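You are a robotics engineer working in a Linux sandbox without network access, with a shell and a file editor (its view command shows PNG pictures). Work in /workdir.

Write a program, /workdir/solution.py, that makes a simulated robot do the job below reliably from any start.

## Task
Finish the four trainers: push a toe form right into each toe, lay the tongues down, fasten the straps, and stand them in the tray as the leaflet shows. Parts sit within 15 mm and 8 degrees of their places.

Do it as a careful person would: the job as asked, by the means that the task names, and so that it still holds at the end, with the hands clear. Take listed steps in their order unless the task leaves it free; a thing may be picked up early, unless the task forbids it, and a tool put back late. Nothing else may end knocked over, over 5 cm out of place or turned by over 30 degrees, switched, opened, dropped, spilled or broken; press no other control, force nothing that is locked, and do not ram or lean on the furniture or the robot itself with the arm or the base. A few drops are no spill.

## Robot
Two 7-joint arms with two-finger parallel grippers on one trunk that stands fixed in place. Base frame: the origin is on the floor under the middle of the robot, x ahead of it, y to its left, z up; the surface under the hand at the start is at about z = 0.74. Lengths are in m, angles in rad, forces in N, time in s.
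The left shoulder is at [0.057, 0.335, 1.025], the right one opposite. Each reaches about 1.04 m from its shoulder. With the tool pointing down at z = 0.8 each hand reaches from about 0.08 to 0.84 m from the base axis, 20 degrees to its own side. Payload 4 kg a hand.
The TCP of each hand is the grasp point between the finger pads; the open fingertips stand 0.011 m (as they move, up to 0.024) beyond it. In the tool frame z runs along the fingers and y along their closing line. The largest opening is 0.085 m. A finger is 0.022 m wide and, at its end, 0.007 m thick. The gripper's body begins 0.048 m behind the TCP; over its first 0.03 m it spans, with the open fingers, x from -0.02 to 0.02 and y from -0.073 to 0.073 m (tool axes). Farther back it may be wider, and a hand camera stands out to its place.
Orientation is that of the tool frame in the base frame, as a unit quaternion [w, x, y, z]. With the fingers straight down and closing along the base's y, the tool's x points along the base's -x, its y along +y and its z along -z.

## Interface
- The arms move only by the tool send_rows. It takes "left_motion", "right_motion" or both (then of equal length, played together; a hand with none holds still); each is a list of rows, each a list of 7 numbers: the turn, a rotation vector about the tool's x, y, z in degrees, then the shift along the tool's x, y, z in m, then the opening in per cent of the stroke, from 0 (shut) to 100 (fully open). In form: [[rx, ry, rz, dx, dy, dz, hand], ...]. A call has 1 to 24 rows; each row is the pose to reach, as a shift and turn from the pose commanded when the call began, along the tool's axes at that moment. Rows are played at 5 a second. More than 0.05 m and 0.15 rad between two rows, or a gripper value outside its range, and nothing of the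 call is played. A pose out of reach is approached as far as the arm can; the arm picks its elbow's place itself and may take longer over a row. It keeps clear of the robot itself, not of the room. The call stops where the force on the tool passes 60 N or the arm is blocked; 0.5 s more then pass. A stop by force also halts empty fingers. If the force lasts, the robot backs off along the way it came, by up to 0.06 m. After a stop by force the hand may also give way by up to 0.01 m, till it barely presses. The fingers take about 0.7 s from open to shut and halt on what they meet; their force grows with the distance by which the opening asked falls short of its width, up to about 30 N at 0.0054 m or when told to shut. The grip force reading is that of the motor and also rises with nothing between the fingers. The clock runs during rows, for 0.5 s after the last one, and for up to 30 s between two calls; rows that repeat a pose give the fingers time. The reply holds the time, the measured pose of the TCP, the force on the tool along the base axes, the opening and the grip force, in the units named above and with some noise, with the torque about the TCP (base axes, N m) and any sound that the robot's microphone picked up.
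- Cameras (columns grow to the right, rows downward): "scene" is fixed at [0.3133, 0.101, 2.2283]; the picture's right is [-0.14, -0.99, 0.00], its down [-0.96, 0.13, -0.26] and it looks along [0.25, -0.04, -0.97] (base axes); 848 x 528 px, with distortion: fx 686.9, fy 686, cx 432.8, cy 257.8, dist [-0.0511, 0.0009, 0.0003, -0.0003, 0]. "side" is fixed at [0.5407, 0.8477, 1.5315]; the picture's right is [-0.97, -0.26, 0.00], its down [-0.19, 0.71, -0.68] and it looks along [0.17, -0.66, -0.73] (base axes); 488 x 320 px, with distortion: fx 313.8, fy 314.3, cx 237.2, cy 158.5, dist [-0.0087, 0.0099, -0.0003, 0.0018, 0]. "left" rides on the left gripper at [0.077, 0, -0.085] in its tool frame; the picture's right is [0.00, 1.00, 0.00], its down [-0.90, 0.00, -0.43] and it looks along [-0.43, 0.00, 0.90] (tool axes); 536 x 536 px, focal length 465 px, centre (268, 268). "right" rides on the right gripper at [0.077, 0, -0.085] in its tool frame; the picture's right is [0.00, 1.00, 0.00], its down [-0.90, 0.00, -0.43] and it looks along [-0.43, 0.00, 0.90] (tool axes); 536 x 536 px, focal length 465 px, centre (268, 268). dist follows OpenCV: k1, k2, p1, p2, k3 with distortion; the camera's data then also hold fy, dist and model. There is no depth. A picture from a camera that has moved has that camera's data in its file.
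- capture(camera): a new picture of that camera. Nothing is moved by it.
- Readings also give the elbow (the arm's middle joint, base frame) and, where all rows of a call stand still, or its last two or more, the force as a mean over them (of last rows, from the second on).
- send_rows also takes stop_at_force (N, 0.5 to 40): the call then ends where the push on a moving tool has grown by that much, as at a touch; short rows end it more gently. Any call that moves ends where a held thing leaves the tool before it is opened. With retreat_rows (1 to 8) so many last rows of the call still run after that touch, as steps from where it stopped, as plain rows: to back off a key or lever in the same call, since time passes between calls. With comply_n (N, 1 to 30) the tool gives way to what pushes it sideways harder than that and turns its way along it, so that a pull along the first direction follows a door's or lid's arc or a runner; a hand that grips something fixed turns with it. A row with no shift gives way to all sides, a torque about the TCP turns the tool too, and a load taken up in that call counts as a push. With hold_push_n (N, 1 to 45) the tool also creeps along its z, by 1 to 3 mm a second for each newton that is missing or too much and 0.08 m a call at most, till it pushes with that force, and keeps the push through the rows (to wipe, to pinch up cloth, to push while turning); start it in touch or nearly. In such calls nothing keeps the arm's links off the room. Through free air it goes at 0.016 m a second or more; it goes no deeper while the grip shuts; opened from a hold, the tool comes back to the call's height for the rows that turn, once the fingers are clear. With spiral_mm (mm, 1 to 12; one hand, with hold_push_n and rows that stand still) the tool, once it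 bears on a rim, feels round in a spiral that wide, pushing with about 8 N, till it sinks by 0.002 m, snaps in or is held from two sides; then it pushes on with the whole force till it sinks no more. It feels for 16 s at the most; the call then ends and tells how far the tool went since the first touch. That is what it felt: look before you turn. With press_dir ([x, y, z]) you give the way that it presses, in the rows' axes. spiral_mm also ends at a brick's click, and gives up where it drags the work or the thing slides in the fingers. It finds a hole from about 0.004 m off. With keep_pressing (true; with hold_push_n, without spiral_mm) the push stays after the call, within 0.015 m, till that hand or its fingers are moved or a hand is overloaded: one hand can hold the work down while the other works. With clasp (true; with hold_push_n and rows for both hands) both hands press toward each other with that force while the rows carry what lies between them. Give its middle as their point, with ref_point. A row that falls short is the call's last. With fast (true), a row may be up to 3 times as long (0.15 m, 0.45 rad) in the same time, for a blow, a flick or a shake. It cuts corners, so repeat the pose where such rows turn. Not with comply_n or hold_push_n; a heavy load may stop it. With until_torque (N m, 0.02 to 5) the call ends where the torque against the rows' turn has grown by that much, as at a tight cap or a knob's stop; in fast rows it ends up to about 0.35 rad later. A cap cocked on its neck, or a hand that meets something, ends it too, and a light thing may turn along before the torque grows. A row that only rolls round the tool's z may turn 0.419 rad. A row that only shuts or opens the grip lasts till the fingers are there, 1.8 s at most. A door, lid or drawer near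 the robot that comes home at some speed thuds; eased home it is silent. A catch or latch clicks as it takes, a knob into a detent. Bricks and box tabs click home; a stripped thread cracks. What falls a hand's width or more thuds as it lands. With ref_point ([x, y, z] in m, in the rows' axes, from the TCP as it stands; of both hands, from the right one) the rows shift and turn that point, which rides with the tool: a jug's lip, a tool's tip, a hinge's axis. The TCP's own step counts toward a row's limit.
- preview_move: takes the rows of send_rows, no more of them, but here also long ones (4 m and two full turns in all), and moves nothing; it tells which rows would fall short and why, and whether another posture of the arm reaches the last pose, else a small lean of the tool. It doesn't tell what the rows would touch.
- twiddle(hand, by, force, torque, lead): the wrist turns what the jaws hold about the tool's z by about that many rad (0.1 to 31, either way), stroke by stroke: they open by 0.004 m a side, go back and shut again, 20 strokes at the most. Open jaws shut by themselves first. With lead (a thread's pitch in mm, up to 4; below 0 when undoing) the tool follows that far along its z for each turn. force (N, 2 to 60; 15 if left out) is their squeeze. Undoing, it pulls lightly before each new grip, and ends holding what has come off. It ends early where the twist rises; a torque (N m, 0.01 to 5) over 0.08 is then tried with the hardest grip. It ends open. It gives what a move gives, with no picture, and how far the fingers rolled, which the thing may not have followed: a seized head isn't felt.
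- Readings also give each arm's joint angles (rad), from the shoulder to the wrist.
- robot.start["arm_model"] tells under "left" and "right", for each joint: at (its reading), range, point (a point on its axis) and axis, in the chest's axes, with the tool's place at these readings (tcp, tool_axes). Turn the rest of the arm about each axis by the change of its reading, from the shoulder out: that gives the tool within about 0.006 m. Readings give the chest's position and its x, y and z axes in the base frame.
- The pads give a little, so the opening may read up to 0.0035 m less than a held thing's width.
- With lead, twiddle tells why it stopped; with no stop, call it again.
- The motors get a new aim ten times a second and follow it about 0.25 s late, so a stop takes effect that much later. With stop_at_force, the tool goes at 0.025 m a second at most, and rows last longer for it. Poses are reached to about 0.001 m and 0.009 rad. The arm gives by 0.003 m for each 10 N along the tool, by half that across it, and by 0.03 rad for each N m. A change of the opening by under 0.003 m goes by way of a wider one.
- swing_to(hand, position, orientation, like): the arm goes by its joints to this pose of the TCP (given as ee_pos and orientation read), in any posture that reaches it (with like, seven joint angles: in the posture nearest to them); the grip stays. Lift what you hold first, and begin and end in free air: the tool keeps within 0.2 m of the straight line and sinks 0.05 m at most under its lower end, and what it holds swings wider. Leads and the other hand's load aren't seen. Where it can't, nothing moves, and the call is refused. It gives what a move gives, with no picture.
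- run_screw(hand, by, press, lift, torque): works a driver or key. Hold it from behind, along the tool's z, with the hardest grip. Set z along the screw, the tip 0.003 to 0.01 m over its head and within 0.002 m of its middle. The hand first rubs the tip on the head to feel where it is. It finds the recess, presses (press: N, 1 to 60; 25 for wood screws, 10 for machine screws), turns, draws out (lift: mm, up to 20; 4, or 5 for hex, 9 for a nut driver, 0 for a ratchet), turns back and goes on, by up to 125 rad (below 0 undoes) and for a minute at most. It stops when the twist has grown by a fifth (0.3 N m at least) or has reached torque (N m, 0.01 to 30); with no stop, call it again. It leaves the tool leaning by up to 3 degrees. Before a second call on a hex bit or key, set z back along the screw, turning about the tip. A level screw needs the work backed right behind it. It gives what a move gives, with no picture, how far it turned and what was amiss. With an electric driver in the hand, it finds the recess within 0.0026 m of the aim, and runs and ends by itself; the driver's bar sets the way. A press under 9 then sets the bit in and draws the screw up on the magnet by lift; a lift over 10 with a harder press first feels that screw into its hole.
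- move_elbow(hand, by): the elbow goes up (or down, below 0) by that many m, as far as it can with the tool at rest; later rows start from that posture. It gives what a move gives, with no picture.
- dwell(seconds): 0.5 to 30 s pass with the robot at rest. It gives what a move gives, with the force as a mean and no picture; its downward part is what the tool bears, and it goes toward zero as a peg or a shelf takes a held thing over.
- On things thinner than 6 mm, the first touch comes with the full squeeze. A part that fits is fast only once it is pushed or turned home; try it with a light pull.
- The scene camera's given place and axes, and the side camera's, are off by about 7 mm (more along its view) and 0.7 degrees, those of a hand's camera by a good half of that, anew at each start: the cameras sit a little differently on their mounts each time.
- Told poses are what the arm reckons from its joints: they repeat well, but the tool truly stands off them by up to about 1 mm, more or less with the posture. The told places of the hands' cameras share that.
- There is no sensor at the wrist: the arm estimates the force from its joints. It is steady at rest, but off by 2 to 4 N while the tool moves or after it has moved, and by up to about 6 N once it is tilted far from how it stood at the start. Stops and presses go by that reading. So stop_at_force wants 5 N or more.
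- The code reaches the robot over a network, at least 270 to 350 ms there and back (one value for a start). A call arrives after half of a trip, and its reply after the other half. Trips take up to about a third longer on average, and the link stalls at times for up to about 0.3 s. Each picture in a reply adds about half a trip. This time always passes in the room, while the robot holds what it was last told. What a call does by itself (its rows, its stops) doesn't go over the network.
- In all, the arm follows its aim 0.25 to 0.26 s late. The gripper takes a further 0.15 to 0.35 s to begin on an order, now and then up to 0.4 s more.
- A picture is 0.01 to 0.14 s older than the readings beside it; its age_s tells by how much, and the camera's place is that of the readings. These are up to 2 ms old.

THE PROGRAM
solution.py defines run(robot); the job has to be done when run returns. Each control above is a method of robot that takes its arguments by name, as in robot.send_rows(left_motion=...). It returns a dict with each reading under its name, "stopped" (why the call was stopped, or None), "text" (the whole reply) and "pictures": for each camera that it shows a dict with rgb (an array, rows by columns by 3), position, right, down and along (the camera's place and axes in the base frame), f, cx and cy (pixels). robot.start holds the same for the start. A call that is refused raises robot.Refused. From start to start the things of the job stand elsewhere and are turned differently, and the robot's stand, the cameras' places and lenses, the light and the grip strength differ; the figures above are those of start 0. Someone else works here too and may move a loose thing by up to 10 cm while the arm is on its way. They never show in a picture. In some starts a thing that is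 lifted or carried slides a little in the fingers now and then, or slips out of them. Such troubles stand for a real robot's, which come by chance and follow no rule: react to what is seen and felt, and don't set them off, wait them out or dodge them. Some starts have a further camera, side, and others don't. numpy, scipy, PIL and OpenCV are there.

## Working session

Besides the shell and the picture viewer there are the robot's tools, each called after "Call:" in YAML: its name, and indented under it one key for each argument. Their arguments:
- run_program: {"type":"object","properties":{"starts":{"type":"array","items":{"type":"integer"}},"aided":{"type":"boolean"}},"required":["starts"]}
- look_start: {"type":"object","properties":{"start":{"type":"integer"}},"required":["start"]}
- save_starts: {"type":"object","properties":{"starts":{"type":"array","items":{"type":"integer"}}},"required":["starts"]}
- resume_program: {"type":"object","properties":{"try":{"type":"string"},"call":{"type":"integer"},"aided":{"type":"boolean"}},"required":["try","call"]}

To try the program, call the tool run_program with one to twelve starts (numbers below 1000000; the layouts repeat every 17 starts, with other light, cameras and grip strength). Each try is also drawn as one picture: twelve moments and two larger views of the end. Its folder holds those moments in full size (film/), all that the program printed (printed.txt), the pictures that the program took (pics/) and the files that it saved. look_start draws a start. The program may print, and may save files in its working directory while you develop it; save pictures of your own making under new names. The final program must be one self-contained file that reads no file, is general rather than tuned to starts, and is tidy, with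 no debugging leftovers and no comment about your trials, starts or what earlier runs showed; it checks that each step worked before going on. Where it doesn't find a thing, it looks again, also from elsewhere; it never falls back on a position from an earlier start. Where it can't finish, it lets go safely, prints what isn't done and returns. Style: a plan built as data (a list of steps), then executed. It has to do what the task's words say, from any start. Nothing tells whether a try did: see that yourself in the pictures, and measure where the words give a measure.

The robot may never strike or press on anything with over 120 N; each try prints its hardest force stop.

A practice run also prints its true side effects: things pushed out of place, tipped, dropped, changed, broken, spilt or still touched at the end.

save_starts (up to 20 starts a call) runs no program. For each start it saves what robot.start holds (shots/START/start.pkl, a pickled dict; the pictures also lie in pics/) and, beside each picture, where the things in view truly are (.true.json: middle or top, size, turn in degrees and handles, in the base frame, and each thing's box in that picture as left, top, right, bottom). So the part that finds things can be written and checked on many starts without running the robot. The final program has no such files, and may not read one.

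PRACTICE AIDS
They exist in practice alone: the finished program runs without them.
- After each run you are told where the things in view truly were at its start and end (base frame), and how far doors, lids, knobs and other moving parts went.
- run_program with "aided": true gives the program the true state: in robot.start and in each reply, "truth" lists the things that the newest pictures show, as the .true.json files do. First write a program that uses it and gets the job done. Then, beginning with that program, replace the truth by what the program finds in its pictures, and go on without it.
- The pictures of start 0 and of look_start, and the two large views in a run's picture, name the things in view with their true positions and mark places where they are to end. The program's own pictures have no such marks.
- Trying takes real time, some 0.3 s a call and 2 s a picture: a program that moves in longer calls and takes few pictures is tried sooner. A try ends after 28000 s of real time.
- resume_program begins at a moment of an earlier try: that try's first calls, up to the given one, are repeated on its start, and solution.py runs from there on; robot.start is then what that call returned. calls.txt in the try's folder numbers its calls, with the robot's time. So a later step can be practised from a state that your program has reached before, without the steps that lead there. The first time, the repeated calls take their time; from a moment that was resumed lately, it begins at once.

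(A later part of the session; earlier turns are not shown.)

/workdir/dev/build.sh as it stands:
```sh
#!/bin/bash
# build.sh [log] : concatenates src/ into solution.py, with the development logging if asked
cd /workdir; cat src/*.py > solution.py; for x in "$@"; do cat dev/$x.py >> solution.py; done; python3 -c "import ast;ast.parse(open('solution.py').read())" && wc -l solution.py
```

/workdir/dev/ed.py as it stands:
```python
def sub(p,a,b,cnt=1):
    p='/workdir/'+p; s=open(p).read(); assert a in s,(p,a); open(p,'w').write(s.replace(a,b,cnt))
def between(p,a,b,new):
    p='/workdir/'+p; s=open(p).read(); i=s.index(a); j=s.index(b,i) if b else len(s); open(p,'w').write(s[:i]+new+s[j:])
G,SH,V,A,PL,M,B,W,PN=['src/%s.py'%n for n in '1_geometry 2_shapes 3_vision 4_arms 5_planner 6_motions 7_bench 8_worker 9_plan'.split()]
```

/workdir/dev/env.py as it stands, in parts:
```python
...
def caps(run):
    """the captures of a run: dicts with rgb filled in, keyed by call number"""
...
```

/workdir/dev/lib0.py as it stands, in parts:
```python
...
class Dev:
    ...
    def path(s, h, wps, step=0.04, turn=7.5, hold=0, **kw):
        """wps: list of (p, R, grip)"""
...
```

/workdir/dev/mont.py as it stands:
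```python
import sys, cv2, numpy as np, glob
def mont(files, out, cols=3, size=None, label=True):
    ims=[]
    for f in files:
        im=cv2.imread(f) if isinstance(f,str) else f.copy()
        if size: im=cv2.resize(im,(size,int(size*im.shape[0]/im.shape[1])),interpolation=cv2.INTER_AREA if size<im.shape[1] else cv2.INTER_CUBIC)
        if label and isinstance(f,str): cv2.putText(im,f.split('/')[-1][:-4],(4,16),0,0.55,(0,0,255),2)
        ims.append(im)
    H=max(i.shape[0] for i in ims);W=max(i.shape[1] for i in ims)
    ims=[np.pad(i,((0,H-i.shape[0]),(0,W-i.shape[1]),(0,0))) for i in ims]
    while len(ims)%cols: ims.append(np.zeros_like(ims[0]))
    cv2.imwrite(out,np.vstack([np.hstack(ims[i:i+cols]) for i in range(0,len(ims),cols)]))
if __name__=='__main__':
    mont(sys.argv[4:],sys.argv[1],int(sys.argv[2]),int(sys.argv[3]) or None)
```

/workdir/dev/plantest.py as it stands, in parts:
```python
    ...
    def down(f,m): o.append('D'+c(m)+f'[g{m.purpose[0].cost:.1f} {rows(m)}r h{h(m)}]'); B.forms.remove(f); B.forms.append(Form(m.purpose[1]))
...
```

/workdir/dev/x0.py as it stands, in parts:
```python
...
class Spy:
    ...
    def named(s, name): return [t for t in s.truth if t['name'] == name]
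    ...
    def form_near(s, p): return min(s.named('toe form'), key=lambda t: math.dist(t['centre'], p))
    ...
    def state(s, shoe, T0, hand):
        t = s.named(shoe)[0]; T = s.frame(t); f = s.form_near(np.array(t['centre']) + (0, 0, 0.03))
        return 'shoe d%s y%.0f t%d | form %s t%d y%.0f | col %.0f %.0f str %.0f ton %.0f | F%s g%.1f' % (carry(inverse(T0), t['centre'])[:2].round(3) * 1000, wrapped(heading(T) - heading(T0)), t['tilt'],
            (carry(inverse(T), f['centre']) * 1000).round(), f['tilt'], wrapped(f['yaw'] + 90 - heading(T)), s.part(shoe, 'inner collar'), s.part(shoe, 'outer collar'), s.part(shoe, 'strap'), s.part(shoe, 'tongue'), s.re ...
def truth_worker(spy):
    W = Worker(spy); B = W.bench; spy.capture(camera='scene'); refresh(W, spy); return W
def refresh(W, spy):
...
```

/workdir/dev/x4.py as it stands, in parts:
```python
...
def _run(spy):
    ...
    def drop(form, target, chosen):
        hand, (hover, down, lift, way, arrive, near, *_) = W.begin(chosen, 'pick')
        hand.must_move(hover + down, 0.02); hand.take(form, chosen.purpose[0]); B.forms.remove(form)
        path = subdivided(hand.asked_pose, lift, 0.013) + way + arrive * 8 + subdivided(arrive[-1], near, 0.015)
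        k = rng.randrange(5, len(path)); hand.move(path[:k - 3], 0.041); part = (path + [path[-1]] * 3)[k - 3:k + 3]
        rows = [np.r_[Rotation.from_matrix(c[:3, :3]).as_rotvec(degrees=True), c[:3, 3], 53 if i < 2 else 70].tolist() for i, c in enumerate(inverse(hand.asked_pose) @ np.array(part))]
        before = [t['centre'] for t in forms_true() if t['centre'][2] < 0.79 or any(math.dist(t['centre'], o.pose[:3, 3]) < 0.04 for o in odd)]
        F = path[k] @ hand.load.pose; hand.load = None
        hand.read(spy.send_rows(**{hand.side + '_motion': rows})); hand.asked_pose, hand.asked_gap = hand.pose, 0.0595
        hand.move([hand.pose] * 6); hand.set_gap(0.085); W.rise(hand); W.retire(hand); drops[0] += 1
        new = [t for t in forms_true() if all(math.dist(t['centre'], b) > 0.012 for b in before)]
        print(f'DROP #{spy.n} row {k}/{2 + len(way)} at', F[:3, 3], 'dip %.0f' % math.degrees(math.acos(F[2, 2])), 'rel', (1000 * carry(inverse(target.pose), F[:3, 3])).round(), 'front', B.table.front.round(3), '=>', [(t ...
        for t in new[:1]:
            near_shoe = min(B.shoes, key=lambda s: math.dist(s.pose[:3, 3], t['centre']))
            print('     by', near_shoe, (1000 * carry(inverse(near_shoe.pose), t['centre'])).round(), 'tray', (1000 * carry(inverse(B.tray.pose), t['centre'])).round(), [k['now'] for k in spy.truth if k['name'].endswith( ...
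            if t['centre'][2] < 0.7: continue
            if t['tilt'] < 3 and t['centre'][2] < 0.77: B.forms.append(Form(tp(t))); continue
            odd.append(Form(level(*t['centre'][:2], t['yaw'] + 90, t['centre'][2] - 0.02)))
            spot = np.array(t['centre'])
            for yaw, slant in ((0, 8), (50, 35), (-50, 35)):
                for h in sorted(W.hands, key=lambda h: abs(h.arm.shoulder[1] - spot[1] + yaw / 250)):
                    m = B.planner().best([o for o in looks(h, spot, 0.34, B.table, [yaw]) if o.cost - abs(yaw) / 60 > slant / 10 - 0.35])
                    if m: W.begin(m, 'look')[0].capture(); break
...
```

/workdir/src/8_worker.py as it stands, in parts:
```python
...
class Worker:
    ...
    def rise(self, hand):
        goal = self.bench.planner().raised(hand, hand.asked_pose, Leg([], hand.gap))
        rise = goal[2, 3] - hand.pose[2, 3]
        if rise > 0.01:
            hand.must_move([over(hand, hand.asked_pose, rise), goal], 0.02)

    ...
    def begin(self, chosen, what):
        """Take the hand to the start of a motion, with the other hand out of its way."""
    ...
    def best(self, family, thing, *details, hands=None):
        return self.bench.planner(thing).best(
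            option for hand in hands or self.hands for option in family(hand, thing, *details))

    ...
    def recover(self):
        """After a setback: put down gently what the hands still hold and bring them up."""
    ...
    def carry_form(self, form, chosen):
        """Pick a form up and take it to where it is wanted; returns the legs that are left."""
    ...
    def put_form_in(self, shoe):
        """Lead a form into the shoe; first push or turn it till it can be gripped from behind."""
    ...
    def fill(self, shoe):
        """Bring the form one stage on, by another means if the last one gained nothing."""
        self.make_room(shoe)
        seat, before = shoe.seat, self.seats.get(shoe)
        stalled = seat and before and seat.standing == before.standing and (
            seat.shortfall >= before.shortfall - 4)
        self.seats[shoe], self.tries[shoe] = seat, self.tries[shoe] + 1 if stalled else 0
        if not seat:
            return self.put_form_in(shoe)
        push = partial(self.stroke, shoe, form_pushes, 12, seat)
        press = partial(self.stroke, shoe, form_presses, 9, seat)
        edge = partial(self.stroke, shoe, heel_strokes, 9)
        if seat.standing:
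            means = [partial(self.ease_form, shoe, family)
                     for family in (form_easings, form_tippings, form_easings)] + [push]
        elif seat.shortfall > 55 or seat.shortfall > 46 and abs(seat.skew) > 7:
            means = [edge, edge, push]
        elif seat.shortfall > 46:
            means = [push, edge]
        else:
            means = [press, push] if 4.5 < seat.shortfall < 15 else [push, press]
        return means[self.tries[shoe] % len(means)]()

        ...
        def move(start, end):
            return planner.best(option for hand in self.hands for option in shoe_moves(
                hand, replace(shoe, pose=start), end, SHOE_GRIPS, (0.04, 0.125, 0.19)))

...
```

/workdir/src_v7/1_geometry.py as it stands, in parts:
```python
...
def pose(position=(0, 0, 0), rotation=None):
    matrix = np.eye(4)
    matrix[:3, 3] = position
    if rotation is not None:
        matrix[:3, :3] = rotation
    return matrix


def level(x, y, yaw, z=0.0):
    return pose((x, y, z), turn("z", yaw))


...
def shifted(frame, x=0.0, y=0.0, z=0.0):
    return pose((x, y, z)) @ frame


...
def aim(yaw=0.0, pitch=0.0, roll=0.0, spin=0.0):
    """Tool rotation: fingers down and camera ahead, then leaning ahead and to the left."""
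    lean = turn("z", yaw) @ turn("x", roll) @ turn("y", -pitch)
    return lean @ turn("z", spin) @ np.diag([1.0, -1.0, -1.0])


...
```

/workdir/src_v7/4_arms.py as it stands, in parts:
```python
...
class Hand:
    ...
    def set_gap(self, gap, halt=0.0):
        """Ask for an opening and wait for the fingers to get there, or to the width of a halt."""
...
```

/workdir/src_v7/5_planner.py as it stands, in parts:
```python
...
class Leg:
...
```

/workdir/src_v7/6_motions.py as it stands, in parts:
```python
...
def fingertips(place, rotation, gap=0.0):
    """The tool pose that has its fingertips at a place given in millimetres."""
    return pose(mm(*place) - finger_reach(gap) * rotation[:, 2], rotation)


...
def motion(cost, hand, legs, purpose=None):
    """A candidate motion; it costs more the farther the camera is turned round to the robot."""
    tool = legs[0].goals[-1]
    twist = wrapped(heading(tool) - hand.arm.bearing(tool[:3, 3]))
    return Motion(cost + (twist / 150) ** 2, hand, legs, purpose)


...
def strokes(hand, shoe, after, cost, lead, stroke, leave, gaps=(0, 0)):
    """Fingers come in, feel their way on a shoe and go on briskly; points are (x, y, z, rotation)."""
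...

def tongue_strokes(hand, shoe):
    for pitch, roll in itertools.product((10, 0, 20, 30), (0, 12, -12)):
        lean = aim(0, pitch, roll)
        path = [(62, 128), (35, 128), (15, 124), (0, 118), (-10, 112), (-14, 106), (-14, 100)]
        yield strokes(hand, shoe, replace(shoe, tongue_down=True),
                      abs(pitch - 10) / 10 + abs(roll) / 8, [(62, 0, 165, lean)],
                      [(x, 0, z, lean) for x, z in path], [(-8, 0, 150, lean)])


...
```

View /workdir/v/show.png

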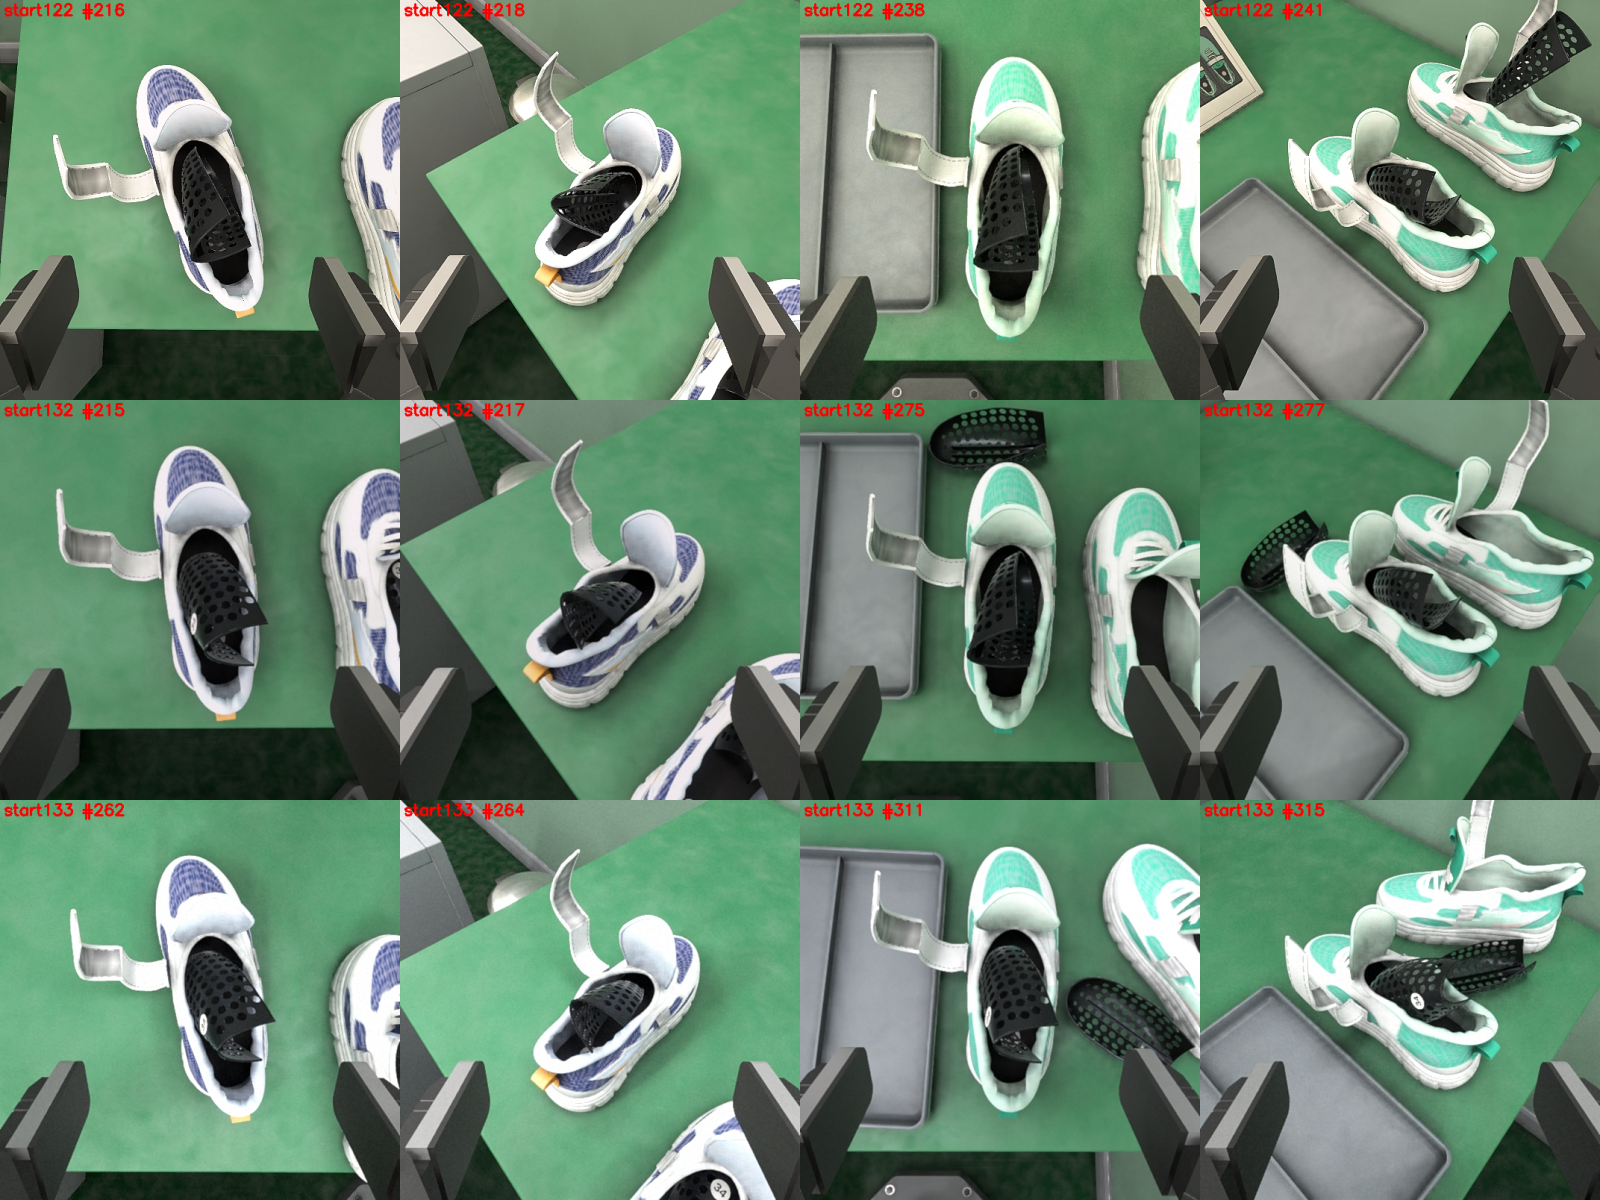

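```bash
cd /workdir && cat dev/x0.py | cut -c1-260; python3 - <<'E'
import sys; sys.path.insert(0,'dev')
from env import *
for run,n in (('032_start122',238),('032_start133',311)):
    d=caps(run)[n]
    for t in d['truth']:
        if t['name']=='toe form': print(t)
E
```

```text
# ================= experiment base =================
_ARM = {'left': {'at': [-0.57561, 0.56165, -1.17914, 1.59453, 0.52849, 1.34443, 2.47069], 'range': [[-3.05433, 3.05433], [-2.19911, 2.19911], [-3.05433, 3.05433], [0.03491, 2.53073], [-3.05433, 3.05433], [-2.04204, 2.04204], [-3.05433, 3.05433]], 'point': [[0.
np.set_printoptions(precision=1, suppress=True, linewidth=200)
import traceback as _tb
class Spy:
    def __init__(s, r):
        s.r = r; s.start = dict(r.start); s.start.setdefault('arm_model', _ARM); s.Refused = r.Refused; s.n = 0; s.truth = s.start.get('truth', []); s.rep = s.start
    def __getattr__(s, name):
        f = getattr(s.r, name)
        def call(**kw):
            s.n += 1; rep = f(**kw)
            if name != 'capture': s.rep = rep
            if rep.get('truth'): s.truth = rep['truth']
            if rep['stopped']: print('   #%d STOP' % s.n, str(rep['stopped'])[:70])
            return rep
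        return call
    def named(s, name): return [t for t in s.truth if t['name'] == name]
    def frame(s, t): return level(*t['centre'][:2], t['yaw'] + 90, 0.74)
    def form_near(s, p): return min(s.named('toe form'), key=lambda t: math.dist(t['centre'], p))
    def part(s, shoe, name):
        t = s.named(shoe[:-7] + name); return t[0]['now'] if t else -99
    def state(s, shoe, T0, hand):
        t = s.named(shoe)[0]; T = s.frame(t); f = s.form_near(np.array(t['centre']) + (0, 0, 0.03))
        return 'shoe d%s y%.0f t%d | form %s t%d y%.0f | col %.0f %.0f str %.0f ton %.0f | F%s g%.1f' % (carry(inverse(T0), t['centre'])[:2].round(3) * 1000, wrapped(heading(T) - heading(T0)), t['tilt'],
            (carry(inverse(T), f['centre']) * 1000).round(), f['tilt'], wrapped(f['yaw'] + 90 - heading(T)), s.part(shoe, 'inner collar'), s.part(shoe, 'outer collar'), s.part(shoe, 'strap'), s.part(shoe, 'tongue'), s.rep[hand.side + '_contact_force'], hand.ga
def truth_worker(spy):
    W = Worker(spy); B = W.bench; spy.capture(camera='scene'); refresh(W, spy); return W
def refresh(W, spy):
    B = W.bench; P = lambda t: level(*t['centre'][:2], t['yaw'] + 90, t['foot_top_z'][0])
    for t in spy.truth:
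        if t['name'].endswith('trainer'):
            old = [s for s in B.shoes if str(s) == t['name']]
            if old: old[0].pose = P(t)
            else: B.shoes.append(Shoe(P(t), t['name'].split()[0], 1 if 'right' in t['name'] else -1))
    B.forms = [Form(P(t)) for t in spy.named('toe form') if t['foot_top_z'][0] < 0.75]
    if spy.named('pair tray'): B.tray = Tray(P(spy.named('pair tray')[0]))
    B.table = Table(0.486 if B.tray.pose[0, 3] < 0.675 else 0.536, -0.482, 0.782)
def run(robot):
    spy = Spy(robot)
    try: experiment(spy)
    except Exception: print(_tb.format_exc())
    print('\n' * 2490)
{'name': 'toe form', 'centre': [0.638, 0.398, 0.783], 'size': [0.059, 0.115, 0.04], 'yaw': -81.0, 'tilt': 1, 'foot_top_z': [0.762, 0.804]}
{'name': 'toe form', 'centre': [0.602, 0.584, 0.805], 'size': [0.059, 0.115, 0.04], 'yaw': 41.0, 'tilt': 102, 'foot_top_z': [0.74, 0.871]}
{'name': 'toe form', 'centre': [0.623, -0.191, 0.804], 'size': [0.059, 0.115, 0.04], 'yaw': 22.0, 'tilt': 102, 'foot_top_z': [0.739, 0.869]}
{'name': 'toe form', 'centre': [0.61, -0.359, 0.865], 'size': [0.059, 0.115, 0.04], 'yaw': -97.0, 'tilt': 58, 'foot_top_z': [0.806, 0.925]}
{'name': 'toe form', 'centre': [0.637, 0.543, 0.814], 'size': [0.059, 0.115, 0.04], 'yaw': -13.0, 'tilt': 63, 'foot_top_z': [0.749, 0.879]}
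{'name': 'toe form', 'centre': [0.635, 0.377, 0.783], 'size': [0.059, 0.115, 0.04], 'yaw': -88.0, 'tilt': 1, 'foot_top_z': [0.762, 0.804]}
{'name': 'toe form', 'centre': [0.602, -0.315, 0.751], 'size': [0.059, 0.115, 0.04], 'yaw': 143.0, 'tilt': 169, 'foot_top_z': [0.72, 0.781]}
{'name': 'toe form', 'centre': [0.623, -0.199, 0.814], 'size': [0.059, 0.115, 0.04], 'yaw': -20.0, 'tilt': 67, 'foot_top_z': [0.749, 0.88]}
```

```bash
cd /workdir && python3 - <<'E'
import sys; sys.path.insert(0,'dev')
from ed import *
sub(M,'''def tongue_strokes(''','''def form_steerings(hand, shoe, seat):
    """The fingers slip round the tail of a form that lies askew and bring it to the middle."""
    tail, goal = np.clip(1.3 * seat.skew, -14, 14), -math.copysign(3, seat.skew)
    for pitch, lean in itertools.product((8, 14), (0.8, 0)):
        def at(*points):
            return [(x - max(seat.shortfall, 0), y, z, aim(0, pitch, lean * y)) for x, y, z in points]

        yield strokes(hand, shoe, shoe, pitch / 6 - lean, at((-32, 0, 125)),
                      at((-32, 0, 54), (-25, tail, 54), (-7, tail, 54), (-7, goal, 54), (-26, goal, 54)),
                      at((-32, 0, 54), (-32, 0, 125)), (0.022, 0.022))


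def tongue_strokes(''')
sub(W,'''        else:
            means = [press, push] if''','''        elif seat.shortfall < 15 and abs(seat.skew) > 5.5:
            means = [partial(self.stroke, shoe, form_steerings, 10, seat)] * 2 + [push]
        else:
            means = [press, push] if''')
E
cat > dev/x5.py <<'E'

import random as _rd
def experiment(spy):
    W = truth_worker(spy); B = W.bench; rng = _rd.Random(int(1e6 * B.tray.pose[0, 3]) + int(1e4 * spy.start['left_ee_pos'][0]))
    def look(thing):
        if isinstance(thing, Form): t = spy.form_near(thing.pose[:3, 3])
        else: t = spy.named(str(thing))[0]
        thing.pose = level(*t['centre'][:2], t['yaw'] + 90, max(0.74, t['foot_top_z'][0]))
    W.look_at = look; W.glance = lambda hand, thing: None
    def dip(f):
        c = abs(math.cos(math.radians(f['tilt']))); h = 1000 * (f['foot_top_z'][1] - f['foot_top_z'][0]) - 40 * c; r = math.sqrt(max(1 - c * c, 1e-6))
        return math.degrees(math.asin(r * math.sin(math.atan2(115, 59) - math.acos(min(1, h / 129.3 / r)))))
    def drop(form, shoe, chosen):
        hand = chosen.hand; W.carry_form(form, chosen); T0 = shoe.pose
        def say(what): print(f'  #{spy.n} {what:7s}', spy.state(str(shoe), T0, hand), 'dip %.0f' % dip(spy.form_near(shoe.pose[:3, 3] + (0, 0, 0.08))))
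        hand.move([shifted(hand.asked_pose, rng.uniform(-0.008, 0.004), rng.uniform(-0.006, 0.006), rng.uniform(-0.02, 0.01))]); hand.load = None; hand.set_gap(0.06); hand.move([hand.asked_pose] * 4); W.rise(hand)
        for k in range(3):
            say('dropped'); f = spy.form_near(shoe.pose[:3, 3] + (0, 0, 0.08)); look(shoe)
            if f['tilt'] < 25 or math.dist(f['centre'][:2], shoe.pose[:2, 3]) > 0.06: break
            x, z, pitch, ask = rng.choice([(-55, 89, 0, 0.026), (-55, 89, 0, 0.012), (-51, 91, 20, 0.012), (-46, 95, 40, 0.012)]); print('PINCH', x, z, pitch, ask)
            def fam(h, s):
                at = lambda x, z: s.pose @ fingertips((x, 0, z), aim(pitch=pitch), 0.03)
                yield motion(0, h, [Leg([at(x - 10, z + 50), at(x, z)], 0.075, s), Leg([at(x - 20, z + 30), at(x - 35, z + 110)], 0.03, s)])
            m = W.best(fam, shoe)
            if not m: print('no way'); break
            hand, (down, up, _) = W.begin(m, 'x'); hand.move(down[:1]); hand.move(down[1:], 0.005, touch=8); say('down')
            hand.set_gap(ask); say('pinched'); hand.move(up, 0.008); say('lifted')
            if spy.form_near(hand.pose[:3, 3])['centre'][2] > 0.86: hand.move([shifted(hand.asked_pose, z=-0.02)])
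            hand.set_gap(0.07); hand.move([hand.asked_pose] * 4); W.rise(hand)
    W.insert_form = drop
    for shoe in sorted(B.shoes, key=lambda s: -abs(s.pose[1, 3] - 0.1)):
        print('==', shoe)
        try: W.put_form_in(shoe)
        except Setback as e: print('SETBACK', e); W.recover(); B.missing.clear(); refresh(W, spy)
E
dev/build.sh x0 x5
```

```text
2108 solution.py
```

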